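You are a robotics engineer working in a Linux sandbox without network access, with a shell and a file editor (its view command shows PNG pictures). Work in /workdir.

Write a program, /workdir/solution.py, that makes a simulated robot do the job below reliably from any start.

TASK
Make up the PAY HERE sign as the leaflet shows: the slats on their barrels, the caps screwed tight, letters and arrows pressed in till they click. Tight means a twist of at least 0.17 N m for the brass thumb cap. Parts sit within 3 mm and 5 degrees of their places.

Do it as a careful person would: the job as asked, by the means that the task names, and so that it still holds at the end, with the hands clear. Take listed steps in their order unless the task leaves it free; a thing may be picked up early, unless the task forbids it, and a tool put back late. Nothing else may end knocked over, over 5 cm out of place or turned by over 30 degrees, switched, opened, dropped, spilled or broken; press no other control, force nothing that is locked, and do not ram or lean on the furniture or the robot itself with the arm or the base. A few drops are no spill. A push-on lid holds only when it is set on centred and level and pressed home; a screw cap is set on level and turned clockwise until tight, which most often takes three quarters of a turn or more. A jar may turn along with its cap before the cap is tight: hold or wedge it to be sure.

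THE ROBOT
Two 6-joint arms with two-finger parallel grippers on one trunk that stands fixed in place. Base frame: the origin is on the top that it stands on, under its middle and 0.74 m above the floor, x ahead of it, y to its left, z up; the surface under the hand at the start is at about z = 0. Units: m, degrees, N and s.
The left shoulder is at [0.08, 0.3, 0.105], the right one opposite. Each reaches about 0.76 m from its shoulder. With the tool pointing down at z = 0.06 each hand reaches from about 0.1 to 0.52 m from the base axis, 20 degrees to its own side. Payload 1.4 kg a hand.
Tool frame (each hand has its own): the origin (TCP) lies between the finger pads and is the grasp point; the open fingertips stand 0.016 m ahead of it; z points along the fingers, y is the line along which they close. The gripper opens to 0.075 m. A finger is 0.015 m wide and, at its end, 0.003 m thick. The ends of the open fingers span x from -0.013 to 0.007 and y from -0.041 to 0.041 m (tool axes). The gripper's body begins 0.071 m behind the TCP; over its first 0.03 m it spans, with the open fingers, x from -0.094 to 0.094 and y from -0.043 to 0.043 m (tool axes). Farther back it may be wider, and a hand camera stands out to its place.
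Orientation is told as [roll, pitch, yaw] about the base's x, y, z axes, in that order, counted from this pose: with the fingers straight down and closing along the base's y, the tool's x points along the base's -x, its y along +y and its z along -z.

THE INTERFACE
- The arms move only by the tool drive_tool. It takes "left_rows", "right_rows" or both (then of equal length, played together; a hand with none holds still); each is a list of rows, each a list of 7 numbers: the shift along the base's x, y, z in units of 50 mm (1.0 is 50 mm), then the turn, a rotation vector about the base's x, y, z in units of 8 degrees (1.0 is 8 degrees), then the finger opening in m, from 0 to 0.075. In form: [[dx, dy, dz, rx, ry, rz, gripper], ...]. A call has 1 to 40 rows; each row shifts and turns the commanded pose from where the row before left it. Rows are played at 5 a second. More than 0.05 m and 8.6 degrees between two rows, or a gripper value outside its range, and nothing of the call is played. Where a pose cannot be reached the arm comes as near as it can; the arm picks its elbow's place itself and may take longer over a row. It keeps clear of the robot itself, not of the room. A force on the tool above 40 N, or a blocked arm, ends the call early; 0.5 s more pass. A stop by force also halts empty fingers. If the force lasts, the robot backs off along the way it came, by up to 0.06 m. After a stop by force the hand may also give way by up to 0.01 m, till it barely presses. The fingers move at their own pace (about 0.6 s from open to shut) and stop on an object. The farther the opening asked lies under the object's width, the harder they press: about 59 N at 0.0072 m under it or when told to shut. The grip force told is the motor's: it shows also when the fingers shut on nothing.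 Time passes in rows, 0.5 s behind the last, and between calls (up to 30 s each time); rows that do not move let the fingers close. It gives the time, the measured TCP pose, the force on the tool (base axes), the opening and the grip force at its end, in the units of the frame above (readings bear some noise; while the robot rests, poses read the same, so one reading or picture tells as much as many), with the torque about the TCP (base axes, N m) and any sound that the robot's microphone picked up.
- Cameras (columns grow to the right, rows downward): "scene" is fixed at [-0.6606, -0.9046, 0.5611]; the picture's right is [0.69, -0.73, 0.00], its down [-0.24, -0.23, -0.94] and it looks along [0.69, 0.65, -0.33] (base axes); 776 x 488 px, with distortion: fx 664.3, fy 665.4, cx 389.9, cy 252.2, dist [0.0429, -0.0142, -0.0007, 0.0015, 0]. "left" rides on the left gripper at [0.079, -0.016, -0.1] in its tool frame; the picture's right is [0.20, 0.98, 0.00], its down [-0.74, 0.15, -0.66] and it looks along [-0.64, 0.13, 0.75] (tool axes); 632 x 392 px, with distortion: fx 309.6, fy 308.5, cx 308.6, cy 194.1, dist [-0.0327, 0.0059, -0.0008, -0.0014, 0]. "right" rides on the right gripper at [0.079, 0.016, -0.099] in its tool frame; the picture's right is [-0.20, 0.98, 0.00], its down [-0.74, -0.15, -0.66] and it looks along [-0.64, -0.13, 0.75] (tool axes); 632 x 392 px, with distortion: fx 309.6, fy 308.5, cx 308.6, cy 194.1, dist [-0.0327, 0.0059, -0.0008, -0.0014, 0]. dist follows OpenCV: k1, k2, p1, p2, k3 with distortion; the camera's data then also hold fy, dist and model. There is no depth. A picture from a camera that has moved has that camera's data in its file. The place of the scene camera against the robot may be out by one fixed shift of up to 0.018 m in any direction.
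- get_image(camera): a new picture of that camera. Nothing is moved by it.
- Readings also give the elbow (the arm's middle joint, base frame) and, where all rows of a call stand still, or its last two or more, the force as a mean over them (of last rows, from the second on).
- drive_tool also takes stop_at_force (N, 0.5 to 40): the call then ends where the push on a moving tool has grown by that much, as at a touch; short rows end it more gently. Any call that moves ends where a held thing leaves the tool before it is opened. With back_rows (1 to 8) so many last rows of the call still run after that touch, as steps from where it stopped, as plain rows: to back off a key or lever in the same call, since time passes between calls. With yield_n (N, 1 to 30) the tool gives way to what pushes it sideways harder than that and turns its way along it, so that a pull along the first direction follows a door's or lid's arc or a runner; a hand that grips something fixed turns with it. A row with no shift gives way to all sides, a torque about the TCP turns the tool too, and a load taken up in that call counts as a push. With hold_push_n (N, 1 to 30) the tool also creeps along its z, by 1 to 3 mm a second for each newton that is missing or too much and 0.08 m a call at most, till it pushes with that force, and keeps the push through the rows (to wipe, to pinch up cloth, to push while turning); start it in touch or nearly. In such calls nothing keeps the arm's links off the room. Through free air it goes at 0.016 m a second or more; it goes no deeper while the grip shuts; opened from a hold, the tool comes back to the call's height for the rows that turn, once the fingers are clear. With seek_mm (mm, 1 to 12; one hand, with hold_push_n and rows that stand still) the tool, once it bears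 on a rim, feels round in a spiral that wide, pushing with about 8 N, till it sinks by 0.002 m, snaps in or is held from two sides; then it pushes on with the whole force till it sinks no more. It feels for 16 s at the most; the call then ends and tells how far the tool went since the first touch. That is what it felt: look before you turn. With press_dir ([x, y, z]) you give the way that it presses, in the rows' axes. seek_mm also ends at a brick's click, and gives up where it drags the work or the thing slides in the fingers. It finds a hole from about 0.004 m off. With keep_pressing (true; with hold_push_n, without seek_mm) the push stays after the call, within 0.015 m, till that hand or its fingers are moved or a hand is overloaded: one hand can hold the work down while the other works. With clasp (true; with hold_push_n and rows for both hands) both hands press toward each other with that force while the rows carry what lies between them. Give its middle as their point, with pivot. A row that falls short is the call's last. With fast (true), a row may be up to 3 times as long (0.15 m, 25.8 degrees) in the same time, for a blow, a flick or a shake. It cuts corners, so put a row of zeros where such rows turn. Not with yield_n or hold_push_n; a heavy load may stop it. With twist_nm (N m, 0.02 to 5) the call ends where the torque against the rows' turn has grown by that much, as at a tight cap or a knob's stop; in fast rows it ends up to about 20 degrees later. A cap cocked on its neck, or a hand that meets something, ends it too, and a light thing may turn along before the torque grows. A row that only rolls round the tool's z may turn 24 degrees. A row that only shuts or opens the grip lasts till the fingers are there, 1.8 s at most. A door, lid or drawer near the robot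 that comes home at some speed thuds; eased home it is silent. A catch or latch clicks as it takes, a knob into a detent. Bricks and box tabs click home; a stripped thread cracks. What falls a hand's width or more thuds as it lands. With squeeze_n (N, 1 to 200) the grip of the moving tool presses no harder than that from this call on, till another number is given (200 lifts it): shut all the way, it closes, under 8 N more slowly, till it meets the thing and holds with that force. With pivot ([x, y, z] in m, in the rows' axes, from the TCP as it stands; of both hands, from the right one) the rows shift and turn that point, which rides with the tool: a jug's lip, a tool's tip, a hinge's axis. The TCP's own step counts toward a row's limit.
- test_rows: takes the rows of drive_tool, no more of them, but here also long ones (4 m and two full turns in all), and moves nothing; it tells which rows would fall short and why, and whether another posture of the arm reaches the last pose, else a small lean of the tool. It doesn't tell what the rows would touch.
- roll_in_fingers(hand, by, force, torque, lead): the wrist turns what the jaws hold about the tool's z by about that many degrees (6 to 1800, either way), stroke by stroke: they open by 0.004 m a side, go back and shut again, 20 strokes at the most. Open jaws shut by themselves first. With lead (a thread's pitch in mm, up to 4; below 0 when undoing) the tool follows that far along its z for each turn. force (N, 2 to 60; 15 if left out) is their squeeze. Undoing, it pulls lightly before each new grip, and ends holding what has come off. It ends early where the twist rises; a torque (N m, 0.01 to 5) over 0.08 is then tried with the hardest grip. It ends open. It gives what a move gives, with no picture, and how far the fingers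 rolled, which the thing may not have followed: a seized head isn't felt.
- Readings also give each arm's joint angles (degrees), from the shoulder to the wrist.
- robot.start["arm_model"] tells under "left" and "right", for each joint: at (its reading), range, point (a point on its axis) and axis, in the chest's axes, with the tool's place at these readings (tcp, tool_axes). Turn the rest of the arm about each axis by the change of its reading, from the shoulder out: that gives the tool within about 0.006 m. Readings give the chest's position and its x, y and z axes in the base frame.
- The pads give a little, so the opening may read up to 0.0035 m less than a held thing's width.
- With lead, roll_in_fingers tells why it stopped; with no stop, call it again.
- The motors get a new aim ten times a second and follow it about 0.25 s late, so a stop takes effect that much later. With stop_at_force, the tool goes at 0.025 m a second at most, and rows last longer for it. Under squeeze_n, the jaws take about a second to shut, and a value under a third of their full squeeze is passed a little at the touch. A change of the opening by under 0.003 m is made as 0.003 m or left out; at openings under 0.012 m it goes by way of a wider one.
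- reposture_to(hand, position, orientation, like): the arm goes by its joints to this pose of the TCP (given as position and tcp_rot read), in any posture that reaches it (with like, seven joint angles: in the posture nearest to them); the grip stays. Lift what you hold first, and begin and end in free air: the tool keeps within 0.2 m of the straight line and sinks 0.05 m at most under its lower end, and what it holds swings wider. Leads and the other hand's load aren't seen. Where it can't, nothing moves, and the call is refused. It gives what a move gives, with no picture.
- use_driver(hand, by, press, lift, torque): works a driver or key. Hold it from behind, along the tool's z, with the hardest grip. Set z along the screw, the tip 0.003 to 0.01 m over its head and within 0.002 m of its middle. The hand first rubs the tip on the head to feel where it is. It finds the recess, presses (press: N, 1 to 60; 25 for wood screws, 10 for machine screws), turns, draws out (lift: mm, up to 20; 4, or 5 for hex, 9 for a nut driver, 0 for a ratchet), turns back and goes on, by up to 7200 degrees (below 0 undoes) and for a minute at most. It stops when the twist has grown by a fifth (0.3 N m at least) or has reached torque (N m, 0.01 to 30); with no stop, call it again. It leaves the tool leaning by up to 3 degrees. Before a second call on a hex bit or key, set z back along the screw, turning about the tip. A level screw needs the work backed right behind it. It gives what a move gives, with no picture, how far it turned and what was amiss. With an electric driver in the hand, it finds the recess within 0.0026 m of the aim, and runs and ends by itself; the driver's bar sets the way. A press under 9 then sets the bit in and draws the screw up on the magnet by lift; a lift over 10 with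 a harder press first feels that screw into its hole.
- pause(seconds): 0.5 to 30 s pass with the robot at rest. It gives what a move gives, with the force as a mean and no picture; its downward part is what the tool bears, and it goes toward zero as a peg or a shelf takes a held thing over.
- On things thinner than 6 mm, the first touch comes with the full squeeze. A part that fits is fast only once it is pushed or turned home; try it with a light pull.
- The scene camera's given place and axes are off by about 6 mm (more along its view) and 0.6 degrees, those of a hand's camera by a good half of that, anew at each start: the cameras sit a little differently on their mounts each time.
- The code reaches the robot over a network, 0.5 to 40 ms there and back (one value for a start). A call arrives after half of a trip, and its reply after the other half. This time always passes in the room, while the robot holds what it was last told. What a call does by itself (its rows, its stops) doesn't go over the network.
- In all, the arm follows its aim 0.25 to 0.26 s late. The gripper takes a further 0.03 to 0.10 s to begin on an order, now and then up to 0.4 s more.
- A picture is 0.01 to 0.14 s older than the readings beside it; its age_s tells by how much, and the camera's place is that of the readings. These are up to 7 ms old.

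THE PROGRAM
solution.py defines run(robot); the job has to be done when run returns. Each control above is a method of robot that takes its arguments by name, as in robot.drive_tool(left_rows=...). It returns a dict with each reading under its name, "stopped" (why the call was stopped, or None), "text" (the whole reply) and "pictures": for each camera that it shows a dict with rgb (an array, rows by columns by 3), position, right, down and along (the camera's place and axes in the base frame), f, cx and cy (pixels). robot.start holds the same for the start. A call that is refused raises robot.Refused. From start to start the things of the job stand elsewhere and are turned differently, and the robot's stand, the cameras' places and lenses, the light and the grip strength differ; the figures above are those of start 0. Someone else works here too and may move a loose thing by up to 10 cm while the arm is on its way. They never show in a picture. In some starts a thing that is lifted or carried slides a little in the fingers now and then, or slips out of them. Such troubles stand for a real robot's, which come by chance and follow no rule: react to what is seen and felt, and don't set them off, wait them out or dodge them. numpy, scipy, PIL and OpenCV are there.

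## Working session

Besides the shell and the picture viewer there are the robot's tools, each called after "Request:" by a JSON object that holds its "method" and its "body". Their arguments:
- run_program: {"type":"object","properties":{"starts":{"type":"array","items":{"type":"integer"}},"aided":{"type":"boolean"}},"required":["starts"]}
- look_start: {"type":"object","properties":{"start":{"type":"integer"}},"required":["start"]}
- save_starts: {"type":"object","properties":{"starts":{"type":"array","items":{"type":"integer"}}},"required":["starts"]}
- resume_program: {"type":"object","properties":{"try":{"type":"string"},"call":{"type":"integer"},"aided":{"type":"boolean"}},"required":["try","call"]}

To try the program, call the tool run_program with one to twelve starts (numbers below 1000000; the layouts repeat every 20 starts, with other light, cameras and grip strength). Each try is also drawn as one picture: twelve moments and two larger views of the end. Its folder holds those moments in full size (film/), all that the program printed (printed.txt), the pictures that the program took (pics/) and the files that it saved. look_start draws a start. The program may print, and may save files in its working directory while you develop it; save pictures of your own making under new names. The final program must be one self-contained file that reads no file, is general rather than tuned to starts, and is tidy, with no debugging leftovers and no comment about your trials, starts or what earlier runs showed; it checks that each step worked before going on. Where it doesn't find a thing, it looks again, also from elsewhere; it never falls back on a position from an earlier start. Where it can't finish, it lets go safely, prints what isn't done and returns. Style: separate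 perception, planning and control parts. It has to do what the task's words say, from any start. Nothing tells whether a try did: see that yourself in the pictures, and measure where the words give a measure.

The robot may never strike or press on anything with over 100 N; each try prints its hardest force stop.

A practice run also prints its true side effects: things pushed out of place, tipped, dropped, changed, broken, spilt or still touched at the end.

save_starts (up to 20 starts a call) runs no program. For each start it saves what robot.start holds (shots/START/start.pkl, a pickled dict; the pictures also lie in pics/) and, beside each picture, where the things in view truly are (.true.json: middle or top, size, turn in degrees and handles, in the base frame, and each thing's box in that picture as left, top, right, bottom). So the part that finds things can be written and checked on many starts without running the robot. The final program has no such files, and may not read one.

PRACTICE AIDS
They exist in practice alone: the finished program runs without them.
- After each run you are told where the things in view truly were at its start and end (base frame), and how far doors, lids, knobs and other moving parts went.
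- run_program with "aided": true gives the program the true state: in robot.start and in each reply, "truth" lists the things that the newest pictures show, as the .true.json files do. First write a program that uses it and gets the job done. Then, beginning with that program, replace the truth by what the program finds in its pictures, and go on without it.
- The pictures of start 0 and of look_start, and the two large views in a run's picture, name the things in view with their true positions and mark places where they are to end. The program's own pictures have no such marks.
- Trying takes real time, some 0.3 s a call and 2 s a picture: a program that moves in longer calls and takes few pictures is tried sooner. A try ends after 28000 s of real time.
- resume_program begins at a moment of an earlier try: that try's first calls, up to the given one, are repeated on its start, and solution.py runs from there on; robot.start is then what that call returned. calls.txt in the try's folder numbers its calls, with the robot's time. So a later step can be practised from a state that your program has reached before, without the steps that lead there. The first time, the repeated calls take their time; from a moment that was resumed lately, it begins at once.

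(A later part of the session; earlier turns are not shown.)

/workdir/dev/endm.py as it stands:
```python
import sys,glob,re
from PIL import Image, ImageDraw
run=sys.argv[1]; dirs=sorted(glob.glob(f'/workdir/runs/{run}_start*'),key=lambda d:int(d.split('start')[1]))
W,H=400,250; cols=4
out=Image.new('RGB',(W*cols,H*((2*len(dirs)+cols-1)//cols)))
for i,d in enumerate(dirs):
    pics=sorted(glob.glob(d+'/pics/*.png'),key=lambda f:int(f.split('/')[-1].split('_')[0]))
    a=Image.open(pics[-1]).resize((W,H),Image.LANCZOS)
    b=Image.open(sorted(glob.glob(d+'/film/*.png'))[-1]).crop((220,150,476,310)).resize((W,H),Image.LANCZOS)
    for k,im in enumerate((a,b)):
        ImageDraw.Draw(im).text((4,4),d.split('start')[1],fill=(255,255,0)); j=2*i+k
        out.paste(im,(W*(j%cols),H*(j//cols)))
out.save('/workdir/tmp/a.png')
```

```bash
cd /workdir; cat src/55_world.py
```

```text
# =====================================================================
# Perception: the state of the bench
# =====================================================================

@dataclass(eq=False)
class Slot:
    """A part's place in the finished sign, given in the axes of the plate or of a slat."""
    kind: str
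    carrier: str
    offset: np.ndarray
    done: bool = False


@dataclass(eq=False)
class Part:
    kind: str
    pose: np.ndarray
    quality: float = 1.0

    @property
    def body(self):
        return apply(self.pose, corners(self.kind))


def sign_steps():
    """The places of the sign, step by step in the leaflet's order."""
    return [[Slot("barrel", "plate", flat(*stud, BARREL_HEIGHT)) for stud in STUDS],
            [Slot(slat, "plate", flat(0, ROW_Y[slat], SLAT_TOP)) for slat in SLATS],
            [Slot("cap", "plate", flat(*stud, SLAT_TOP + CAP_HEIGHT)) for stud in STUDS],
            *([Slot(kind, slat, flat(letter_x(slat, i), 0, LETTER_BODY)) for i, kind in enumerate(ROWS[slat])]
              for slat in SLATS)]


SPOTS = Grid(np.array([-0.09, -0.81]), (28, 55), 0.03).points(0.01).reshape(-1, 3)
SPOTS = SPOTS[np.min([norm(SPOTS - base) for base in BASE.values()], axis=0) < 0.64]


def clearness(view, camera, cover):
    """How well each spot of the bench would show, from 0 to 1, if this view's camera had that pose."""
    inside = apply(inv(camera), SPOTS)
    free = (view.sample(cover, view.project(inside), cv2.INTER_NEAREST, HIDDEN) < HIDDEN) & (inside[:, 2] > 0.02)
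    return free * (camera[2, 3] > 0.55 * norm(inside)) * np.clip((0.55 - norm(inside)) / 0.2, 0, 1)


class World:
    def __init__(self):
        self.estimator = Estimator()
        self.steps = sign_steps()
        self.slots = sum(self.steps, [])
        self.loose = []                     # small parts that lie about
        self.astray = set(LANDMARKS)        # landmarks that are in the fingers or have to be looked for
        self.seen = set()                   # landmarks that the last picture showed
        self.mislaid = set()                # the kinds of which a part has been lost sight of
        self.doubt = np.ones(len(SPOTS))    # for each spot, how likely it hides something
        self.fixed = np.zeros(FINE.shape, np.float32)
        self.white, self.last_view = {}, {}

    # ----- what is where

    def place_of(self, slot):
        return self.estimator.poses[slot.carrier] @ slot.offset

    def landmarks(self):
        """The landmarks whose places are known; the plate counts even while it has to be looked at again."""
        return [name for name in self.estimator.poses if name == "plate" or name not in self.astray]

    def sign(self):
        """The landmarks that are one piece with the plate."""
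        return ["plate"] + [slot.kind for slot in self.slots if slot.done and slot.kind in SLATS]

    def studs(self):
        rods = [np.vstack([at_height(circle(STUD_RADIUS, 8, stud), z) for z in (0, STUD_LENGTH)]) for stud in STUDS]
        return [apply(self.estimator.poses["plate"], rod) for rod in rods if "plate" in self.estimator.poses]

    def fitted(self):
        """The small parts that are fast in their slots."""
        return [Part(slot.kind, self.place_of(slot)) for slot in self.slots if slot.done and slot.kind not in SLATS]

    def bodies(self, without=None):
        """Clouds of points round everything that belongs to the job."""
        things = [Part(name, self.estimator.poses[name])
                  for name in self.landmarks() if not without or name != without.kind]
        return [part.body for part in things + self.loose + self.fitted() if part is not without] + self.studs()

    def heights(self, without=None):
        heights = self.fixed.copy()
        for body in self.bodies(without):
            area = FINE.hull(body)
            heights[area] = np.maximum(heights[area], body[:, 2].max())
        return heights

    def stock(self):
        """The parts that are known to lie about."""
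        return self.loose + [Part(name, self.estimator.poses[name])
                             for name in self.landmarks() if name not in self.sign()]

    def missing(self):
        """The kinds of which too few have been found."""
        wanted = Counter(slot.kind for slot in self.slots if not slot.done)
        return set(wanted - Counter(part.kind for part in self.stock())) | (self.astray & {"plate"})

    def floor(self, x, y, without=None):
        """The height of the top at this place, and whether it has holes for pegs."""
        floor = float(FINE.value(self.fixed, (x, y)))
        floor = floor if floor < PEGBOARD_HEIGHT + 0.001 else 0.0
        holed = floor > PEGBOARD_HEIGHT - 0.001
        for name in set(self.landmarks()) - {without}:
            T = self.estimator.poses[name]
            if np.all(np.abs(apply(inv(T), (x, y, 0))[:2]) < footprint(name).max(axis=0)) and T[2, 3] > floor:
                floor, holed = T[2, 3], name in SLATS
        return floor, holed

    def floors_behind(self, view, pixel):
        """The heights of the tops on which a part may lie that shows at this pixel."""
        return {round(self.floor(*view.ground(pixel, z)[0, :2] + aside)[0], 3)
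                for z in (0.015, PLATE_SIZE[2] + SLAT_TOP + 0.012) for aside in circle(0.01, 4)}

    def rests(self, kind, x, y, yaw):
        """The poses in which a part commonly lies at this place."""
        floor, holed = self.floor(x, y, kind)
        poses = [stances(kind)[0]]
        if kind in LEANING:
            poses.append(flat(0, 0, HEIGHT[kind]))
        if holed and kind in LETTERS:
            poses.append(flat(0, 0, LETTER_BODY))
        return [pose(rz(yaw) @ T[:3, :3], (x, y, floor + T[2, 3])) for T in poses]

    def heights_in(self, slot, T):
        """How high a part with the pose T stands over its seat, at each of its holes or pegs."""
        points = [(-STUD_X, 0), (STUD_X, 0)] if slot.kind in SLATS else PEGS.get(slot.kind, [(0, 0)])
        return apply(inv(self.place_of(slot)) @ T, at_height(points, 0))[:, 2]

    def sits_in(self, slot, T):
        """Whether a part with the pose T has gone onto the studs or into the holes of this slot."""
        T_in_slot = inv(self.place_of(slot)) @ T
        order = {"H": 2, "barrel": 360, "cap": 360}.get(slot.kind, 1)
        return (norm(T_in_slot[:2, 3]) < 0.0035 and abs(wrap(yaw_of(T_in_slot) * order)) < order * 5 * DEG
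                and tilt_of(T_in_slot) < 12 * DEG
                and np.all(np.abs(self.heights_in(slot, T)) < LEAD_IN[slot.kind] - 0.0015))

    def slot_under(self, part):
        """The open slot that this part has gone into, if any."""
        return next((slot for slot in self.slots if slot.kind == part.kind and not slot.done
                     and slot.carrier in self.sign() and self.sits_in(slot, part.pose)), None)

    # ----- changes

    def remove(self, part):
        if part.kind in LANDMARKS:
            self.astray.add(part.kind)
        elif part in self.loose:
            self.loose.remove(part)

    def add(self, part):
        if part.kind in SLATS:
            self.estimator.put(part.kind, part.pose, spread(2, 2, 0.6, 1))
            self.astray.discard(part.kind)
        else:
            self.loose.append(part)

    def fill(self, slot, part):
        slot.done = True
        if part in self.loose:
            self.loose.remove(part)

    def mislay(self, part, where):
        """Notes that a thing has to be looked for, most likely near this point."""
        self.remove(part)
        self.mislaid.add(part.kind)
        self.doubt += 0.1 + 6 * np.exp(-0.5 * (norm(SPOTS[:, :2] - where[:2]) / 0.08) ** 2)

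    # ----- plate and slats

    def set_out(self, views):
        """Learns the arms' errors and the whole bench from the first pictures."""
        estimator = self.estimator
        for hand in HANDS:
            self.white[hand] = table_colour([view for view in views if view.hand == hand])
        for view in views:
            view.white, self.last_view[view.hand] = self.white[view.hand], view
            estimator.admit(view)
            self.check_mount(view)
            for slat in SLATS:
                self.find_slat(view, slat, on_table=True)
        self.find_plate(views)
        for view in views:
            estimator.admit(view)
            self.follow(view, set(self.landmarks()) & {"plate"}, ())
        self.fixed = fixed_heights(views, [Part(name, estimator.poses[name]).body for name in self.landmarks()])
        for view in views:
            self.spot_parts(view)

    def check_mount(self, view):
        X, covariance = self.estimator.expect(view, None)
        fit = fit_edges(view, functools.partial(finger_edges, opening=view.opening), X, covariance,
                        np.full(view.rgb.shape[:2], -1, np.float32), (10, 6, 3, 2, 1.5))
        if fit and fit.found > 0.88:
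            self.estimator.observe(view, None, fit.weakened(3))

    def find_slat(self, view, slat, on_table=False):
        fit = find_slat(view, slat, SLAT_SIZE[2] + np.arange(1 if on_table else 3) * 0.025)
        if fit is None:
            return False
        if slat in self.astray or self.estimator.surprise(view, slat, fit) > 80:
            T = view.camera @ fit.X
            if on_table or T[2, 3] < SLAT_SIZE[2] + 0.004 and tilt_of(T) < 2 * DEG:
                self.estimator.put(slat, flat(*T[:2, 3], SLAT_SIZE[2], yaw_of(T)), spread(50, 0.1, 0.03, 10))
            else:
                self.estimator.put(slat, T, spread(50, 20, 10, 10))
            self.astray.discard(slat)
        self.estimator.observe(view, slat, fit)
        return True

    def find_plate(self, views):
        """Finds the bare plate by its colour."""
        guess = plate_guess(views) if self.sign() == ["plate"] else None
        if guess is not None:
            self.estimator.put("plate", guess, spread(5, 0.1, 0.03, 1.5))
            self.astray.discard("plate")

    def edges_of(self, name, eye):
        """The edges of a landmark, with those of the letters on it."""
        letters = [model_edges(slot.kind, apply(inv(slot.offset), eye)).placed(slot.offset)[::3]
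                   for slot in self.slots if slot.done and slot.carrier == name and slot.kind in LETTERS]
        return Edges.join([model_edges(name, eye)] + letters)

    def fit_landmark(self, view, name, held):
        """A landmark's fit near where it is expected; None if too little of it would show."""
        cover = view.cover(self.bodies(without=Part(name, None)) + list(held), grow=4)
        edges_from = functools.partial(self.edges_of, name)
        X, covariance = self.estimator.expect(view, name)
        sure = np.sqrt(np.trace(covariance[:3, :3])) < 0.003
        fit = fit_edges(view, edges_from, X, covariance, cover, (4, 3, 2, 1.5) if sure else (8, 6, 4, 3, 2, 1.5))
        if fit and fit.soundness < 0.75 and name in SLATS:
            wide = fit_edges(view, edges_from, X, covariance + np.diag(spread(3, 1, 0.3, 0.8) ** 2), cover,
                             (10, 7, 4, 3, 2, 1.5))
            fit = wide if wide and wide.soundness > 0.8 and wide.crosswise.sum() > 14 else fit
        if fit and name == "plate":
            fit = fit.weakened(1.7)
        fit and log('  track', name, round(fit.found, 2), len(fit.met), 'x', int(fit.crosswise.sum()), len(fit.crosswise), 'sur', round(self.estimator.surprise(view, name, fit)))  #D
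        fit and log_fit(view, name, fit.X)  #D
        return fit if fit and len(fit.met) >= 25 else None

    def follow(self, view, names, held):
        """Learns from the landmarks where they and the hand are. Tells whether the sign is where it was expected,
        or None if the picture leaves that open.

        The plate's dark, parallel edges are easily mistaken for one another, so only a slat may bring a surprise."""
        estimator, sign = self.estimator, self.sign()
        pinned = missed = 0
        for name in sorted(names, key=lambda name: (name == "plate", name)):
            fit = self.fit_landmark(view, name, held)
            if fit is None:
                continue
            if name in SLATS and fit.soundness > 0.75 and fit.crosswise.sum() > 14:
                for _ in range(6):
                    if estimator.surprise(view, name, fit) > 30:
                        estimator.loosen(sign if name in sign else [name], spread(1.2, 0.1, 0.05, 0.3))
                        estimator.unsettle(view.hand, spread(0.8, 0.8, 0.25, 0.25))
            if fit.soundness > 0.6 and estimator.surprise(view, name, fit) < 45:
                estimator.observe(view, name, fit)
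                self.seen.add(name)
                pinned += fit.crosswise.sum() * (name in sign)
            elif fit.soundness < 0.48:
                missed += len(fit.met) * (name in sign)
        return True if pinned >= 12 and pinned > missed / 4 else False if missed >= 45 else None

    def find_sign(self, view, held):
        """Looks for the sign round where it was, and moves it to where the picture shows it beyond doubt."""
        estimator, sign = self.estimator, self.sign()
        poses, covariance = dict(estimator.poses), estimator.P.copy()
        edges = Edges.join([self.edges_of(name, np.array([0, 0, 1.0])).placed(inv(poses["plate"]) @ poses[name])
                            for name in sign])
        for yaws in ((0,), (-4.5, -3, -1.5, 1.5, 3, 4.5)):
            matches = [slid_match(view, edges, poses["plate"] @ pose(rz(yaw * DEG)), view.cover(held)) for yaw in yaws]
            score, T = max(matches, key=lambda match: match[0])
            log('  slid', round(score), mm(inv(poses["plate"]) @ T))  #D
            if score < 15:
                break
            estimator.poses.update({name: T @ inv(poses["plate"]) @ poses[name] for name in sign})
            estimator.loosen(sign, spread(3, 0, 0, 1))
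            fits = [fit for name in sign[1:] or sign if (fit := self.fit_landmark(view, name, held))]
            if (fits and min(fit.soundness for fit in fits) > 0.7 and sum(fit.crosswise.sum() for fit in fits) > 16
                    and sum(fit.met.sum() - fit.crosswise.sum() for fit in fits) > 16):
                self.follow(view, sign, held)
                return True
            estimator.poses, estimator.P = dict(poses), covariance.copy()
        return False

    def track(self, view, held):
        """Follows the landmarks, and looks for the sign if it is not where it was."""
        self.seen = set()
        shows = self.follow(view, self.landmarks(), held)
        if "plate" not in self.estimator.poses or shows is None and "plate" not in self.astray:
            return
        if shows or self.find_sign(view, held):
            self.astray.discard("plate")
        elif "plate" not in self.astray:
            self.mislay(Part("plate", None), self.estimator.poses["plate"][:3, 3])

    def take_in(self, view, held=()):
        """Takes up a new picture; held are clouds of points in the tool's axes."""
        view.white, self.last_view[view.hand] = self.white[view.hand], view
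        self.estimator.admit(view)
        self.track(view, [apply(view.tool, points) for points in held])

    # ----- small parts

    def capped(self, view, slot):
        """Whether there is a cap on this slot's stud; None if the picture does not tell."""
        if not self.seen & set(self.sign()):
            return None
        return shows_brass(view, raised(self.place_of(slot), LEAD_IN["cap"] - CAP_HEIGHT), view.cover(grow=5))

    def find_again(self, view, part):
        """Measures a part anew and tells whether it lies as it did; if it is gone, notes what else is in view."""
        if part.kind in SLATS:
            found = part.kind in self.seen or self.find_slat(view, part.kind)
            T = self.estimator.poses[part.kind]
        elif part.kind == "cap" and (slot := self.slot_under(part)):
            found = self.capped(view, slot) is not False
            T = raised(self.place_of(slot), self.heights_in(slot, part.pose)[0])
        else:
            T, found = self.measured(view, part)
        if not found:
            self.mislay(part, part.pose[:3, 3])
            self.spot_parts(view)
            return False
        T, before = likest(part.kind, T, part.pose), part.pose
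        part.pose = T
        return gap(T, before) < 0.022 and angle_between(T, before) < 18 * DEG

    def measured(self, view, part):
        """The pose of a small part near where it was, and whether the picture bears it out."""
        cover = view.cover(self.bodies(without=part))
        T, fit = measure(view, part.kind, part.pose, cover, 0.005)
        log('    near', part.kind, fit and (round(fit.found, 2), round(fit.shown, 2), round(fit.strain)))  #D
        if not fit or fit.found < 0.8:
            pixel = view.pixels(apply(part.pose, middle_of(part.kind)))
            others = [measure(view, part.kind, part.pose, cover, 0.018, give=5),
                      self.in_any_stance(view, part.kind, pixel, cover)]
            log('    wider', *[(round(quality(f), 2), round(tilt_of(S) / DEG)) for S, f in others])  #D
            T, fit = max([(T, fit)] + [other for other in others if quality(other[1]) > max(0.6, quality(fit) + 0.06)],
                         key=lambda option: quality(option[1]))
        log('    measured', part.kind, fit and (round(fit.found, 2), round(fit.shown, 2), round(fit.strain)), mm(difference(part.pose, T)))  #D
        fit and log_fit(view, part.kind, fit.X)  #D
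        found = fit is not None and fit.found > 0.6
        return self.right_way_round(view, part.kind, T, cover) if found else T, found

    def right_way_round(self, view, kind, T, cover):
        """The pose T, or the one with face and underside swapped if the picture and the height speak for that."""
        def evidence(S):
            floor, holed = self.floor(*S[:2, 3])
            off = min(abs(apply(S, points)[:, 2].min() - floor)
                      for points in [extremes(kind), corners(kind)][:1 + holed])
            return underside_evidence(view, kind, S, cover) - 150 * np.clip(off - 0.003, 0, 0.003)

        if kind not in ("P", "R", "barrel") and evidence(flipped(kind, T)) > evidence(T) + 0.15:
            log('    flipped', kind, 180 - tilt_of(T) / DEG, evidence(flipped(kind, T)), evidence(T))  #D
            T = measure(view, kind, flipped(kind, T), cover, give=5)[0]
        return levelled(kind, T)

    def in_any_stance(self, view, kind, pixel, cover):
        """The best pose and fit of a part that shows at this pixel and may have toppled."""
        options = [measure(view, kind, guess, cover, give=give) for floor in self.floors_behind(view, pixel)
                   for guess in stance_guesses(view, kind, pixel, floor, cover) for give in (1, 5)]
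        return max(options, key=lambda option: quality(option[1]))

    def guesses(self, view, point, kinds):
        """The kinds and poses of the parts that may show as the patch at this point."""
        pixel = view.pixels(point)
        if kinds == BRASS:
            for kind in kinds:
                x, y, _ = view.ground(pixel, self.floor(*point[:2])[0] + 0.6 * HEIGHT[kind])[0]
                yield kind, self.rests(kind, x, y, 0.0)[0]
            return
        z = self.rests("E", *point[:2], 0)[-1][2, 3]
        for kind, x, y, yaw in letter_guesses(view, view.ground(pixel, z)[0], kinds, z):
            for T in self.rests(kind, x, y, yaw):
                yield kind, pose(T[:3, :3], view.ground(view.pixels(np.array([x, y, z])), T[2, 3])[0])

    def identify(self, view, point, kinds, cover, toppled):
        """The part that explains the patch at this point best, be it low on the bench or up on a slat of the sign.
        Parts of the kinds toppled may lie in any stance."""
        high = view.ground(view.pixels(point), PLATE_SIZE[2] + SLAT_TOP + 0.012)[0]
        points = [point] + [high] * bool(self.floor(*high[:2])[0] > SLAT_TOP)
        options = [(kind, *measure(view, kind, guess, cover, 0.006 if kind in BRASS else 0.003))
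                   for point in points for kind, guess in self.guesses(view, point, kinds)]
        if all(quality(fit) < 0.9 for *_, fit in options):
            options += [(kind, *self.in_any_stance(view, kind, view.pixels(point), cover))
                        for kind in toppled & set(kinds)]
        kind, T, fit = max(options, key=lambda option: quality(option[2]), default=(None, None, None))
        return Part(kind, self.right_way_round(view, kind, T, cover) if kind in toppled else T, quality(fit))

    def spot_caps(self, view):
        """Adds the caps that have come to sit on the studs of the sign, and returns all that do."""
        slots = [slot for slot in self.slots if slot.kind == "cap" and not slot.done and set(SLATS) < set(self.sign())]
        for slot in slots:
            if slot not in map(self.slot_under, self.loose) and self.capped(view, slot):
                self.add(Part("cap", raised(self.place_of(slot), THREAD_LENGTH)))
        return [part for part in self.loose if slots and self.slot_under(part) in slots]

    def spot_parts(self, view):
        """Adds the loose parts that this picture shows."""
        self.doubt *= 1 - 0.85 * clearness(view, view.camera, view.cover(grow=15))
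        cover, placed = view.cover(self.studs()), self.fitted() + self.spot_caps(view)
        for point, kinds in part_seeds(view, view.cover([part.body for part in placed]) < 0):
            known = [part for part in self.loose if norm(part.pose[:2, 3] - point[:2]) < 0.022 and part.kind in kinds]
            if FINE.value(self.fixed, point) > 0.03 or any(part.quality > 0.96 for part in known):
                continue
            part = self.identify(view, point, kinds, cover, self.missing() & self.mislaid)
            if part.quality < 0.66 or any(norm((other.pose - part.pose)[:3, 3]) < 0.02 for other in placed):
                continue
            rivals = [other for other in self.loose if gap(other.pose, part.pose) < 0.018 and other not in placed]
            if all(part.quality > other.quality for other in rivals):
                self.loose = [other for other in self.loose if other not in rivals] + [part]
```

```bash
cd /workdir; python3 dev/endm.py 022; cat src/70_arms.py src/80_skills.py
```

```text
# =====================================================================
# Control: moving an arm
# =====================================================================

ROW_SHIFT, ROW_TURN = 0.05, 8 * DEG
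STIFFNESS = 750.0   # N for each metre that the command lies beyond what the tool touches
OUT_OF_REACH = "out of reach"


class Setback(Exception):
    """A step did not work; the bench has to be looked at again."""


class Arm:
    """One arm. Poses given to it and told by it are true ones, as the estimator has them."""

    def __init__(self, robot, hand, estimator):
        self.robot, self.hand, self.estimator = robot, hand, estimator
        self.lag, self.q = 0.0, None
        self.note(robot.start)
        self.origin = self.read   # what the tool would read if nothing held it back
        self.asked_opening = min(self.opening, MAX_OPENING)
        self.clicked = False

    def note(self, reply):
        roll, pitch, yaw = np.array(reply[f"{self.hand}_tcp_rot"]) * DEG
        self.read = pose(rz(yaw) @ ry(pitch) @ rx(roll) @ DOWN, reply[f"{self.hand}_position"])
        self.opening = reply[f"{self.hand}_width"]
        self.force = np.array(reply[f"{self.hand}_ft_force"])
        self.moment = np.array(reply[f"{self.hand}_moment"])
        self.follow(inverse(self.hand, self.read))
        return reply

    def follow(self, q):
        """Keeps track of the side of its play that the base joint is on."""
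        if self.q is not None:
            self.lag = float(np.clip(self.lag + (q[0] - self.q[0]) / USUAL_PLAY, -1, 1))
        self.q = q

    @property
    def pose(self):
        return self.estimator.tool(self.hand, self.q, self.lag)

    def picture(self):
        view = View(self.hand, self.robot.get_image(camera=self.hand)["pictures"][self.hand], self.opening, self.lag)
        self.q = view.q
        return view

    def drive(self, path, opening=None, hold=0, pushing=False, **options):
        """Plays a list of poses, given as they will read, and tells why it was stopped, if it was.

        The soft arm rests a little off its command. In free air the next move makes up for that; when it is
        pushing against something, it does not."""
        if opening is not None:
            self.asked_opening = float(np.clip(opening, 0, MAX_OPENING))
        rows, last = [], self.origin
        for T in path:
            shift, rotation = T[:3, 3] - last[:3, 3], turn_vector(T[:3, :3] @ last[:3, :3].T)
            count = int(max(norm(shift) / ROW_SHIFT, norm(rotation) / ROW_TURN) * 1.02) + 1
            rows += [[*map(float, np.r_[shift / ROW_SHIFT, rotation / ROW_TURN] / count), self.asked_opening]] * count
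            last = T
        rows += [[0, 0, 0, 0, 0, 0, self.asked_opening]] * hold
        for first in range(0, len(rows), 40):
            try:
                reply = self.note(self.robot.drive_tool(**{f"{self.hand}_rows": rows[first:first + 40]}, **options))
            except self.robot.Refused as refusal:
                raise Setback(f"a move was refused: {refusal}") from refusal
            self.clicked |= "snap" in reply.get("heard", "")
            stopped = reply["stopped"] or (OUT_OF_REACH if OUT_OF_REACH in reply["text"] else None)
            log('    SAID', said(reply)) if said(reply) else None  #D
            if stopped:
                break
        self.origin = last if pushing and not stopped else self.read
        if stopped and "left the tool" in stopped:
            raise Setback("the part slipped out of the fingers")
        return stopped

    def swing(self, *goals, opening=None, pace=0.04):
        """Goes through joint readings, each leg a straight line in the joints' space."""
        path, start = [], self.q
        for goal in goals:
            probes = [forward(self.hand, q) for q in np.linspace(start, goal, 9)]
            steps = np.array([difference(a, b) for a, b in zip(probes, probes[1:])])
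            count = int(8 * max(norm(steps[:, :3]).max() / pace, norm(steps[:, 3:]).max() / ROW_TURN * 1.05)) + 1
            path += [forward(self.hand, q) for q in np.linspace(start, goal, count + 1)[1:]]
            start = goal
        return self.drive(path, opening, hold=1)

    def reading_for(self, T):
        """The pose that the tool will read when it truly has the pose T, as far as the joints allow."""
        q = self.estimator.joints(self.hand, T, self.lag)
        lag = np.clip(self.lag + (q[0] - self.q[0]) / (2 * USUAL_PLAY), -1, 1)
        q = self.estimator.joints(self.hand, T, lag)
        return forward(self.hand, np.clip(q, *self.estimator.limits(self.hand)))

    def go(self, *goals, pace=0.015, opening=None, hold=1, **options):
        """Goes through these poses in straight lines, by at most pace a row."""
        path, start = [], self.pose @ inv(self.read) @ self.origin
        for goal in goals:
            way = difference(start, goal)
            count = int(max(norm(way[:3]) / pace, norm(way[3:]) / (7 * DEG))) + 1
            path += [self.reading_for(blend(start, goal, k / count)) for k in range(1, count + 1)]
            start = goal
        return self.drive(path, opening, hold, **options)

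    def settle(self, T, within=0.0008, tries=3):
        """Makes up for what the last move fell short of the pose T, unless something holds the tool back."""
        for _ in range(tries):
            before = self.pose
            miss = difference(before, T)
            held_back = self.force @ (T - before)[:3, 3] < -0.035   # N m, such as 5 N over 7 mm
            if held_back or norm(miss[:3]) < within and norm(miss[3:]) < 1.0 * DEG or self.go(T):
                break
            stalled = norm(miss[:3]) > 0.003 and norm((self.pose - before)[:3, 3]) < 0.25 * norm(miss[:3])
            if stalled or norm(self.force) > 12:
                log('    stalled', mm(difference(self.pose, T)), self.force)  #D
                self.origin = moved(self.read, 2 * (self.reading_for(T) - self.read)[:3, 3])
                break
        if norm((T - self.pose)[:3, 3]) > 0.0055:
            raise Setback("something is in the way")

    def press(self, force):
        """Creeps straight down till the tool pushes with this force."""
        self.drive([], hold=18, hold_push_n=force, press_dir=[0, 0, -1])
        self.origin = raised(self.read, -max(0.0, self.force[2]) / STIFFNESS)

    def ease(self):
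        """Takes the joints off their stops."""
        low, high = self.estimator.limits(self.hand)
        log('    EASE', self.q / DEG)  #D
        self.drive([forward(self.hand, np.clip(self.q, low + 5 * DEG, high - 5 * DEG))], hold=1)

    def draw_up(self, height):
        """Goes straight up by this much, however hard the tool was pushing."""
        goal = raised(self.pose, height)
        for _ in range(4):
            if self.go(goal, pace=0.008) == OUT_OF_REACH:
                self.ease()
            if goal[2, 3] - self.pose[2, 3] < 0.5 * height or self.force[2] < -10:
                break

    def grip(self, opening):
        self.drive([], opening, hold=1, pushing=self.origin is not self.read)


# =====================================================================
# Control: looking, travelling, taking and setting down
# =====================================================================

@dataclass(eq=False)
class Hold:
    """A part in the fingers, and the slot that it is meant for."""
    arm: Arm
    part: Part
    slot: Slot
    grasp: Grasp
    inside: np.ndarray   # the part in the tool's axes
    anchor: np.ndarray   # the same, as it was when it last came to rest between the pads
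    threaded: bool = False

    @property
    def pose(self):
        return self.arm.pose @ self.inside

    @property
    def gripped(self):
        return self.arm.opening > min(0.6 * self.grasp.width, 0.015)

    def tool_for(self, T):
        return T @ inv(self.inside)


class Handler:
    """Moves one arm at a time, with the other one parked."""

    def __init__(self, robot):
        self.world = World()
        self.planner = Planner(self.world)
        self.arms = {hand: Arm(robot, hand, self.world.estimator) for hand in HANDS}
        self.arm, self.hold = self.arms["left"], None
        self.attempt = None   # the tool pose that is being tried

    # ----- travelling

    def use(self, hand):
        if hand != self.arm.hand:
            self.park()
            self.arm = self.arms[hand]
        return self.arm

    def park(self):
        if norm(self.arm.q - mirrored(self.arm.hand, PARKED)) > 5 * DEG:
            self.travel(mirrored(self.arm.hand, PARKED))

    @property
    def load(self):
        """Points on what the fingers hold, in the tool's axes."""
        return apply(self.hold.inside, skin(self.hold.part.kind)) if self.hold else ()

    def travel(self, goal, opening=None):
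        """Goes through free air to a pose or to joint readings."""
        arm = self.arm
        q = goal if goal.ndim == 1 else inverse(arm.hand, arm.reading_for(goal))
        for _ in range(2):
            way = self.planner.route(arm.hand, arm.q, q, max(arm.opening, opening or 0), self.load)
            stopped = arm.swing(*way, opening=opening)
            if not stopped or np.abs(arm.q - q).max() < 6 * DEG:
                return
            if stopped != OUT_OF_REACH:
                break
            arm.ease()
        raise Setback("the way was blocked")

    def above(self, T, height, opening=None):
        return self.planner.reachable_above(self.arm.hand, T, height, opening or self.arm.opening, self.load)

    def rise(self, height):
        """Draws the hand straight up at first, as far as the arm allows, and then clear."""
        arm = self.arm
        straight = max([0.005] + [z for z in (0.01, 0.015) if self.planner.slack(arm.hand, raised(arm.pose, z)) > 0])
        arm.draw_up(straight)
        arm.go(self.above(raised(arm.pose, -straight), height), pace=0.012)

    # ----- looking

    def look(self):
        view = self.arm.picture()
        self.world.take_in(view, [apply(self.hold.inside, corners(self.hold.part.kind))] if self.hold else [])
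        return view

    def survey(self):
        views = []
        for hand, arm in self.arms.items():
            arm.swing(mirrored(hand, PARKED), opening=0)
        for hand, arm in self.arms.items():
            for q in SURVEY:
                arm.swing(mirrored(hand, q))
                views.append(arm.picture())
            arm.swing(mirrored(hand, PARKED))
        self.world.set_out(views)

    def search(self):
        """Looks from one place after another while something is missing and may yet be found."""
        world, views = self.world, []
        while world.missing() and (lookout := self.planner.next_lookout(self.arm.hand)):
            log('SEARCH', world.missing(), lookout[0], lookout[1] / DEG, 'doubt', world.doubt.sum())  #D
            self.use(lookout[0])
            self.travel(lookout[1])
            if self.arm.opening > 0.015:
                self.arm.grip(0.012)
            views.append(self.look())
            for slat in world.astray & set(SLATS):
                world.find_slat(views[-1], slat)
            if "plate" in world.astray:
                world.find_plate(views)
            world.spot_parts(views[-1])

    def relocate(self, part):
        if not self.world.find_again(self.look(), part):
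            raise Setback(f"the {part.kind} is not where it was")

    def feel(self):
        """Measures how the part sits in the fingers, and where the hand is."""
        hold = self.hold
        view = self.look()
        found = hold.gripped and ((hold.inside, False) if overturn(hold.part.pose) else
                                  in_fingers(view, hold.part.kind, hold.inside, hold.anchor, hold.grasp.square))
        if not found:
            raise Setback(f"the {hold.part.kind} does not sit in the fingers as it should")
        log('  feel', hold.part.kind, mm(difference(PAD_MIDDLE, found[0] @ inv(hold.inside) @ PAD_MIDDLE)), 'SLID' if found[1] else '', 'w', self.arm.opening * 1000)  #D
        log_fit(view, hold.part.kind, inv(view.mount) @ found[0])  #D
        hold.inside, slid = found
        if slid:
            hold.anchor = hold.inside

    # ----- taking and setting down

    def pinch(self, part, slot, grasp):
        """Comes down round a part and shuts the fingers on it."""
        def before(height):
            """The tool's pose so high over the grasp, with the part still midway between the fingers' planes."""
            across = (part.pose @ grasp.settled)[:3, 1]
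            return moved(part.pose @ grasp.offset, height * ((0, 0, 1) - across * across[2]) / (1 - across[2] ** 2))

        arm, self.attempt = self.arm, before(0)
        depth = part.body[:, 2].max() - apply(self.attempt, (0, 0, FINGERTIP))[2]
        clear = max(0.019, depth + 0.006 * (part.kind not in SLATS))
        self.travel(self.above(self.attempt, clear + 0.031, grasp.opening), grasp.opening)
        self.relocate(part)
        arm.go(before(clear))
        self.relocate(part)
        goal = before(0)
        arm.settle(before(clear - 0.003))
        arm.go(goal, pace=0.006)
        arm.settle(goal)
        log('  at grasp', mm(difference(goal, arm.pose)), 'F', arm.force)  #D
        miss = difference(arm.pose, goal)[:3]
        if norm(miss[:2]) > 0.004 or abs(miss[2]) > 0.005:
            raise Setback(f"the fingers did not get round the {part.kind}")
        arm.grip(0)
        log('  gripped', arm.opening * 1000, 'of', grasp.width * 1000, mm(difference(goal, arm.pose)), 'F', arm.force)  #D
        if not -0.005 < arm.opening - grasp.width < (0.003 if grasp.square else 0.01):
            raise Setback(f"the {part.kind} is not in the fingers")
        inside = moved(inv(grasp.settled), miss * (1, 0, 1))
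        self.world.remove(part)
        self.hold = Hold(arm, part, slot, grasp, inside, inside)

    def lift(self):
        self.arm.draw_up(LIFT)
        self.feel()

    def release(self, T):
        """Lets go of the part, which should then have the pose T, and draws the hand back."""
        hold, self.hold = self.hold, None
        hold.part.pose, hold.part.quality = T, 0.9
        self.world.add(hold.part)
        self.arm.grip(hold.grasp.opening)
        self.rise(0.045 if hold.part.kind == "barrel" else 0.035)

    def set_down(self):
        """Puts the part where it can best be taken for its slot."""
        arm, hold, kind = self.arm, self.hold, self.hold.part.kind
        site = self.planner.resting_place(arm.hand, hold.part, replace(hold.grasp, settled=inv(hold.inside)), hold.slot)
        place = site @ hold.grasp.laid
        log('  set down at', mm(place))  #D
        self.attempt = hold.tool_for(place)
        self.travel(hold.tool_for(raised(place, LIFT)))
        with contextlib.suppress(Setback):
            self.feel()
        if not hold.gripped:
            raise Setback(f"the {kind} slipped out of the fingers")
        arm.go(hold.tool_for(raised(place, 0.004)), pace=0.006)
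        arm.settle(hold.tool_for(raised(place, 0.004)), 0.0015)
        arm.go(hold.tool_for(raised(place, -0.003)), pace=0.003, pushing=True)
        log('  down', mm(difference(place, hold.pose)), 'F', arm.force)  #D
        reached = hold.pose @ inv(hold.grasp.laid)
        self.release(flat(*reached[:2, 3], site[2, 3], yaw_of(reached)) @ hold.grasp.rest)
        self.relocate(hold.part)

    def recover(self):
        """Gets the hand empty and into free air after a setback."""
        hold = self.hold
        if self.attempt is not None and (not hold or hold.gripped):
            self.planner.failures.append((self.arm.hand, self.attempt))
        self.attempt = None
        if hold and not hold.gripped:
            self.world.mislay(hold.part, hold.pose[:3, 3])
            self.hold = None
        elif hold and hold.threaded:
            return self.release(hold.part.pose)
        if not self.hold and self.arm.asked_opening == 0:
            self.arm.grip(self.arm.opening + 0.012)
        self.rise(0.045)
        if self.hold:
            self.set_down()
```

View /workdir/tmp/a.png

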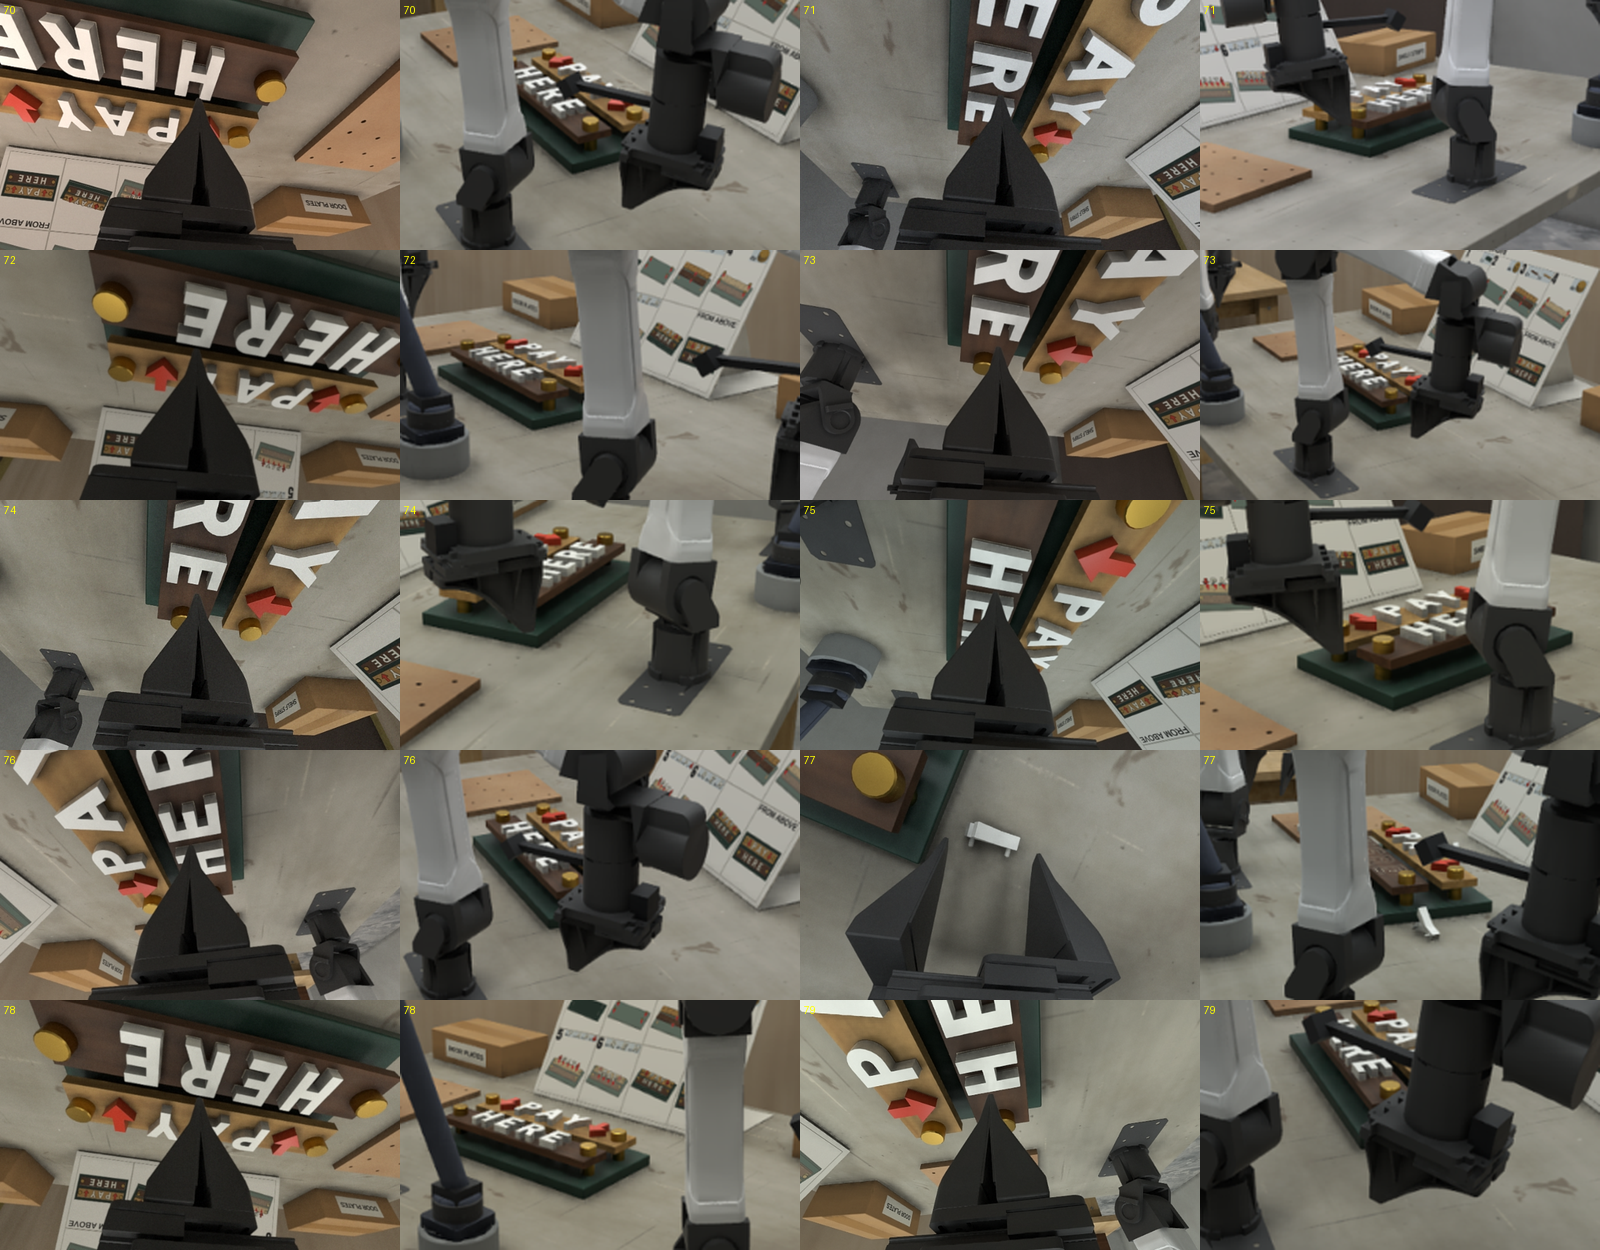

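```bash
cd /workdir; cat src/85_fitting.py src/90_job.py
```

```text
# =====================================================================
# Control: fitting the parts
# =====================================================================

AIMS = np.vstack([(0, 0), (0, 0), circle(0.0015, 4), (0, 0), circle(0.0028, 6)])   # round the seat, try by try
# From the first touch: how far over it a part hovers, how far past it it is pushed, and how far it has to sink.
USUAL_ENTRY = (0.003, 0.006, 0.0032)
ENTRY = {"cap": (0.003, 0.0075, 0.002), **dict.fromkeys(SLATS, (0.005, 0.008, 0.0032))}
TIGHT_TWIST = 0.17   # N m


class Fitter(Handler):
    def seat_in_view(self):
        """Looks at the part and the sign, from higher up if the sign is not where it was, and tells the part's seat."""
        hold, world = self.hold, self.world
        self.feel()
        if "plate" in world.astray:
            log('  ASTRAY')  #D
            self.rise(0.09)
            self.feel()
        if "plate" in world.astray:
            self.attempt = None
            raise Setback("the plate is not where it was")
        seat = world.place_of(hold.slot)
        tools = hold.tool_for(raised(seat, np.array([0, LEAD_IN[hold.part.kind]])))
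        if self.planner.slack(hold.arm.hand, tools).min() < -1 * DEG:
            raise Setback(f"the {hold.part.kind} cannot be fitted with this grip")
        return seat

    def approach(self):
        hold = self.hold
        entry = raised(self.world.place_of(hold.slot), LEAD_IN[hold.part.kind] + 0.006)
        self.travel(self.above(hold.tool_for(entry), 0.02))

    def hover(self, aim, height):
        """Brings the part over its seat, by what the camera shows."""
        arm, hold = self.arm, self.hold
        for _ in range(5):
            seat = self.seat_in_view() @ flat(*aim, 0)
            miss = difference(raised(seat, height), hold.pose)
            log('  hover', mm(miss))  #D
            if norm(miss[:2]) < 0.001 and abs(miss[2]) < 0.002 and norm(miss[3:]) < 1 * DEG:
                break
            if norm(miss[:2]) > 0.02:
                self.approach()
                continue
            tool = hold.tool_for(raised(seat, height))
            arm.go(raised(tool, max(0.0, 0.4 * miss[2])), tool, pace=0.008)
            arm.settle(tool, 0.0007, 2)
            if norm(miss[:2]) < 0.002 and abs(miss[2]) < 0.004 and norm(miss[3:]) < 1.5 * DEG:
                break
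        return seat

    def height(self):
        """How high the part in the fingers stands over its seat."""
        hold = self.hold
        if hold.part.kind in SLATS:   # a slat that rests on one stud swings in the fingers
            self.feel()
        log('  height', mm(difference(self.world.place_of(hold.slot), hold.pose)), self.world.heights_in(hold.slot, hold.pose) * 1000, 'F', self.arm.force)  #D
        return self.world.heights_in(hold.slot, hold.pose).max()

    def rub(self, middle, radius):
        """Rubs the part to and fro across a small star, turning it a little."""
        sway = (0.8 if self.hold.part.kind in SLATS else 2.5) * DEG
        star = [middle @ flat(radius * np.cos(a), radius * np.sin(a), 0, sway * np.sin(0.8 * a))
                for a in np.arange(7) * 6 * np.pi / 7]
        self.arm.go(*map(self.hold.tool_for, star + [middle]), pace=0.004, pushing=True)

    def sink(self, seat, command, wanted, radii):
        """Pushes the part toward a height over its seat, rubs it about till it is low enough, and tells its height."""
        hold = self.hold
        self.arm.go(hold.tool_for(raised(seat, command)), pace=0.0035, hold=2, pushing=True)
        middle = moved(raised(seat, command), np.clip((seat - hold.pose)[:3, 3], -0.003, 0.003) * (1, 1, 0))
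        for radius in radii:
            if (height := self.height()) < wanted:
                return height
            self.rub(middle, radius)
        return self.height()

    def engage(self):
        """Gets the part onto its studs, or its pegs into their holes."""
        kind = self.hold.part.kind
        lead = LEAD_IN[kind]
        clear, push, sunk = ENTRY.get(kind, USUAL_ENTRY)
        self.approach()
        for aim in AIMS:
            height = self.sink(self.hover(aim, lead + clear), lead - push, lead - sunk, (0.0025, 0.004, 0.0055))
            beside_stud = kind == "cap" and height < 0.0018
            if height < lead - sunk and not beside_stud:
                return
            self.arm.draw_up(lead + 0.006 - height)
        raise Setback(f"the {kind} does not go into its place")

    def lower(self):
        """Slides a part down its studs or into its holes, and lets go of it."""
        arm, hold = self.arm, self.hold
        for radius in (0.002, 0.0035, 0.005, 0):
            seat = self.world.place_of(hold.slot)
            arm.go(hold.tool_for(raised(seat, -0.0035)), pace=0.004, hold=2, pushing=True)
            if (height := self.height()) < 0.003 or not radius:
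                break
            light = raised(seat, height - 0.005)
            arm.go(hold.tool_for(light), pace=0.004, pushing=True)
            self.rub(light, radius)
        if hold.part.kind in LETTERS and height > 0.0045:
            raise Setback(f"the {hold.part.kind} does not go into its holes")
        self.release(self.world.place_of(hold.slot))

    def poke(self, slot, spot, force):
        """Presses on a spot of a letter with the shut fingertips."""
        world = self.world
        hand, offset = self.planner.poke(slot, spot, self.arm.hand, self.arm.pose)
        arm, planned = self.use(hand), world.place_of(slot) @ offset
        self.travel(self.above(planned, 0.024, 0.001), opening=0)
        self.look()
        tool = world.place_of(slot) @ offset
        if "plate" in world.astray or gap(planned, tool) > 0.015:
            raise Setback("the plate is not where it was")
        arm.go(raised(tool, 0.006), pace=0.008)
        arm.settle(raised(tool, 0.006))
        arm.go(tool, pace=0.003, pushing=True)
        log('  touch', (arm.pose - tool)[:3, 3] * 1000, 'F', arm.force)  #D
        if (arm.pose - tool)[2, 3] > 0.0055:
            raise Setback(f"the {slot.kind} is not in its holes")
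        arm.press(force)
        if (arm.pose - tool)[2, 3] < -0.008 and not arm.clicked:
            raise Setback(f"the {slot.kind} is not in its place")
        log('  pressed', hand, force, 'tilt', tilt_of(tool @ pose(DOWN)) / DEG, (arm.pose - tool)[:3, 3] * 1000, 'F', arm.force, arm.clicked)  #D
        self.rise(0.03)

    def press_home(self, part, slot):
        """Presses a letter till it clicks: in its middle, and if need be over each peg."""
        pegs = PEGS[slot.kind]
        middle = pegs.mean(axis=0)
        presses = [(0.6 * middle, 20), (0.6 * middle, 30)] + [(0.75 * peg + 0.25 * middle, 25) for peg in pegs]
        while not any(arm.clicked for arm in self.arms.values()):
            if not presses:
                raise Setback(f"the {part.kind} did not click in")
            self.poke(slot, *presses.pop(0))
        self.world.fill(slot, part)

    def turn_cap(self, start, end, height, **options):
        """Turns the hand about the cap's stud, from one angle to another."""
        hold = self.hold
        seat = raised(self.world.place_of(hold.slot), height)
        angles = np.linspace(start, end, int(abs(end - start) / (6.5 * DEG)) + 2)[1:]
        return self.arm.go(*(hold.tool_for(seat @ pose(rz(angle))) for angle in angles), **options)

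    def cap_angle(self, least, most):
        middle = (least + most) / 2
        return middle + wrap(yaw_of(inv(self.world.place_of(self.hold.slot)) @ self.hold.pose) - middle)

    def tighten(self, angle, least, idle):
        """Turns on in small steps till the twist is well over what is asked; idle is what a loose cap reads."""
        twists = []
        while len(twists) < 8 and angle > least - 4 * DEG:
            self.turn_cap(angle, angle - 4 * DEG, -0.004, hold=2, pushing=True)
            angle -= 4 * DEG
            twists.append(self.arm.moment[2] - idle)
            log('    twist', angle / DEG, self.cap_angle(angle, angle) / DEG, self.arm.moment * 100, 'F', self.arm.force)  #D
            if len(twists) > 1 and min(twists[-2:]) > TIGHT_TWIST + 0.1:
                return True
        return len(twists) == 8 and np.median(twists[-4:]) > TIGHT_TWIST + 0.04

    def regrip(self, start, end, height):
        """Lets go of the cap, turns the hand back and takes the cap again."""
        arm, hold = self.arm, self.hold
        arm.grip(hold.grasp.opening)
        hold.inside = hold.anchor = inv(hold.grasp.offset)
        self.turn_cap(start, end, height + 0.001)
        self.look()
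        arm.settle(hold.tool_for(raised(self.world.place_of(hold.slot), height) @ pose(rz(end))), 0.001)
        arm.grip(0)
        if not hold.gripped:
            raise Setback("the cap is not in the fingers")

    def screw(self):
        """Screws a cap down stroke by stroke, and tightens it. Its height is kept by counting the turns."""
        arm, hold, world = self.arm, self.hold, self.world
        least, most = self.planner.stroke(arm.hand, world.place_of(hold.slot), hold.grasp)
        height, idle = world.heights_in(hold.slot, hold.part.pose)[0] if hold.threaded else THREAD_LENGTH, [0.0]
        log('  stroke', least / DEG, most / DEG)  #D
        for _ in range(int(2200 * DEG / (most - least)) + 3):
            start = self.cap_angle(least, most)
            stopped = self.turn_cap(start, least, height - 0.0025, hold=2, pushing=True, twist_nm=0.2)
            angle = self.cap_angle(least, most)
            height = max(0.0, height - THREAD_PITCH * (start - angle) / (2 * np.pi))
            log('  turned', (start - angle) / DEG, 'height', height * 1000, mm(difference(world.place_of(hold.slot), hold.pose))[:5], 'M', arm.moment * 100, 'F', arm.force)  #D
            if not hold.threaded and world.heights_in(hold.slot, hold.pose)[0] > THREAD_LENGTH + 0.0015:
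                self.turn_cap(angle, most, LEAD_IN["cap"], pushing=True)
                raise Setback("the cap did not take the thread")
            hold.threaded, hold.part.pose = True, raised(world.place_of(hold.slot), height)
            if not stopped:
                idle.append(arm.moment[2])
            elif height < THREAD_LENGTH / 2 and self.tighten(angle, least, max(0.0, np.median(idle))):
                self.release(world.place_of(hold.slot))
                return world.fill(hold.slot, hold.part)
            self.regrip(self.cap_angle(least, most), most, height)
        raise Setback("the cap does not get tight")

    def mount(self, seat):
        """Fits the part in the fingers, so that it ends in the pose seat."""
        world, part, slot = self.world, self.hold.part, self.hold.slot
        begun = world.slot_under(part) is slot
        if begun and part.kind in BRASS + ("H",):
            seat = seat @ pose(rz(yaw_of(inv(seat) @ self.hold.pose)))
        slot.offset = slot.offset @ pose(rz(yaw_of(inv(world.place_of(slot)) @ seat)))
        self.hold.threaded = begun and part.kind == "cap"
        self.attempt = self.hold.tool_for(seat)
        for arm in self.arms.values():
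            arm.clicked = False
        if not begun or part.kind in LETTERS:
            self.lift()
            self.engage()
        world.estimator.loosen(world.sign(), spread(0.7, 0, 0, 0.2))
        if part.kind == "cap":
            return self.screw()
        self.lower()
        if part.kind in LETTERS:
            return self.press_home(part, slot)
        self.relocate(part)


# =====================================================================
# The job
# =====================================================================

TRIPS_PER_STEP = 32
FAULTS = (Setback, np.linalg.LinAlgError, cv2.error)   # the last two: a picture that no model can be fitted to


class SignMaker(Fitter):
    def note_seated(self, slots):
        """Barrels and slats need nothing more than to lie in their places."""
        world = self.world
        for slot, part in itertools.product(slots, world.stock()):
            if (slot.kind == part.kind and slot.kind in SLATS + ("barrel",) and not slot.done
                    and world.sits_in(slot, part.pose) and world.heights_in(slot, part.pose).max() < 0.003):
                world.fill(slot, part)

    def carry_out(self, part, slot, carry):
        self.use(carry.hand)
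        self.pinch(part, slot, carry.grasp)
        if carry.final:
            self.mount(carry.goal)
            self.planner.detours[part.kind].clear()
        else:
            self.planner.detours[part.kind].append(carry.grasp)
            with contextlib.suppress(Setback):
                self.lift()
            self.set_down()
        self.attempt = None

    def complete(self, slots):
        """Fills the slots of one step, and tells whether that worked."""
        troubled, looked_again = False, False
        for _ in range(TRIPS_PER_STEP):
            try:
                if troubled:
                    self.recover()
                    troubled = False
                self.search()
                if "plate" not in self.world.astray:
                    self.note_seated(slots)
                open_slots = [slot for slot in slots if not slot.done]
                if not open_slots:
                    return True
                plan = "plate" not in self.world.astray and self.planner.next_carry(open_slots)
                if plan:
                    log('PLAN', plan[0].kind, mm(plan[0].pose)[:3], 'slot', self.world.slots.index(plan[1]), plan[2].hand, 'cost', plan[2].cost, 'final' if plan[2].final else 'STAGED', 'tilt', plan[2].grasp.tilt / DEG, 'w', plan[2].grasp.width * 1000, '' if plan[2].grasp.square else 'ROUGH', *(['TURN', tilt_of(plan[0].pose) / DEG, tilt_of(plan[2].grasp.laid) / DEG] if overturn(plan[0].pose) else []))  #D
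                    self.carry_out(*plan)
                elif looked_again:
                    break
                else:
                    self.world.doubt[:], looked_again = 1, True
            except FAULTS as setback:
                log('SETBACK', setback)  #D
                print(f"Setback: {setback}")
                troubled = True
        return False

    def make_sign(self):
        self.survey()
        log('FOUND', [(p.kind, round(p.quality, 2)) for p in self.world.loose])  #D
        for slots in self.world.steps:
            checkpoint(self, str(self.world.steps.index(slots)))  #D
            if not self.complete(slots):
                break

    def withdraw(self):
        """Leaves both hands empty and clear of the work."""
        for action in [self.recover] * 2 * bool(self.hold) + [self.park]:
            with contextlib.suppress(*FAULTS):
                action()


def run(robot):
    robot = begin(robot)  #D
    maker = SignMaker(robot)
    try:
        maker.make_sign()
    except FAULTS as setback:
        print(f"The bench could not be surveyed: {setback}")
    maker.withdraw()
    undone = [slot.kind for slot in maker.world.slots if not slot.done]
    print("Not fitted: " + ", ".join(undone) if undone else "The sign is made up.")
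    log('END', undone)  #D
```

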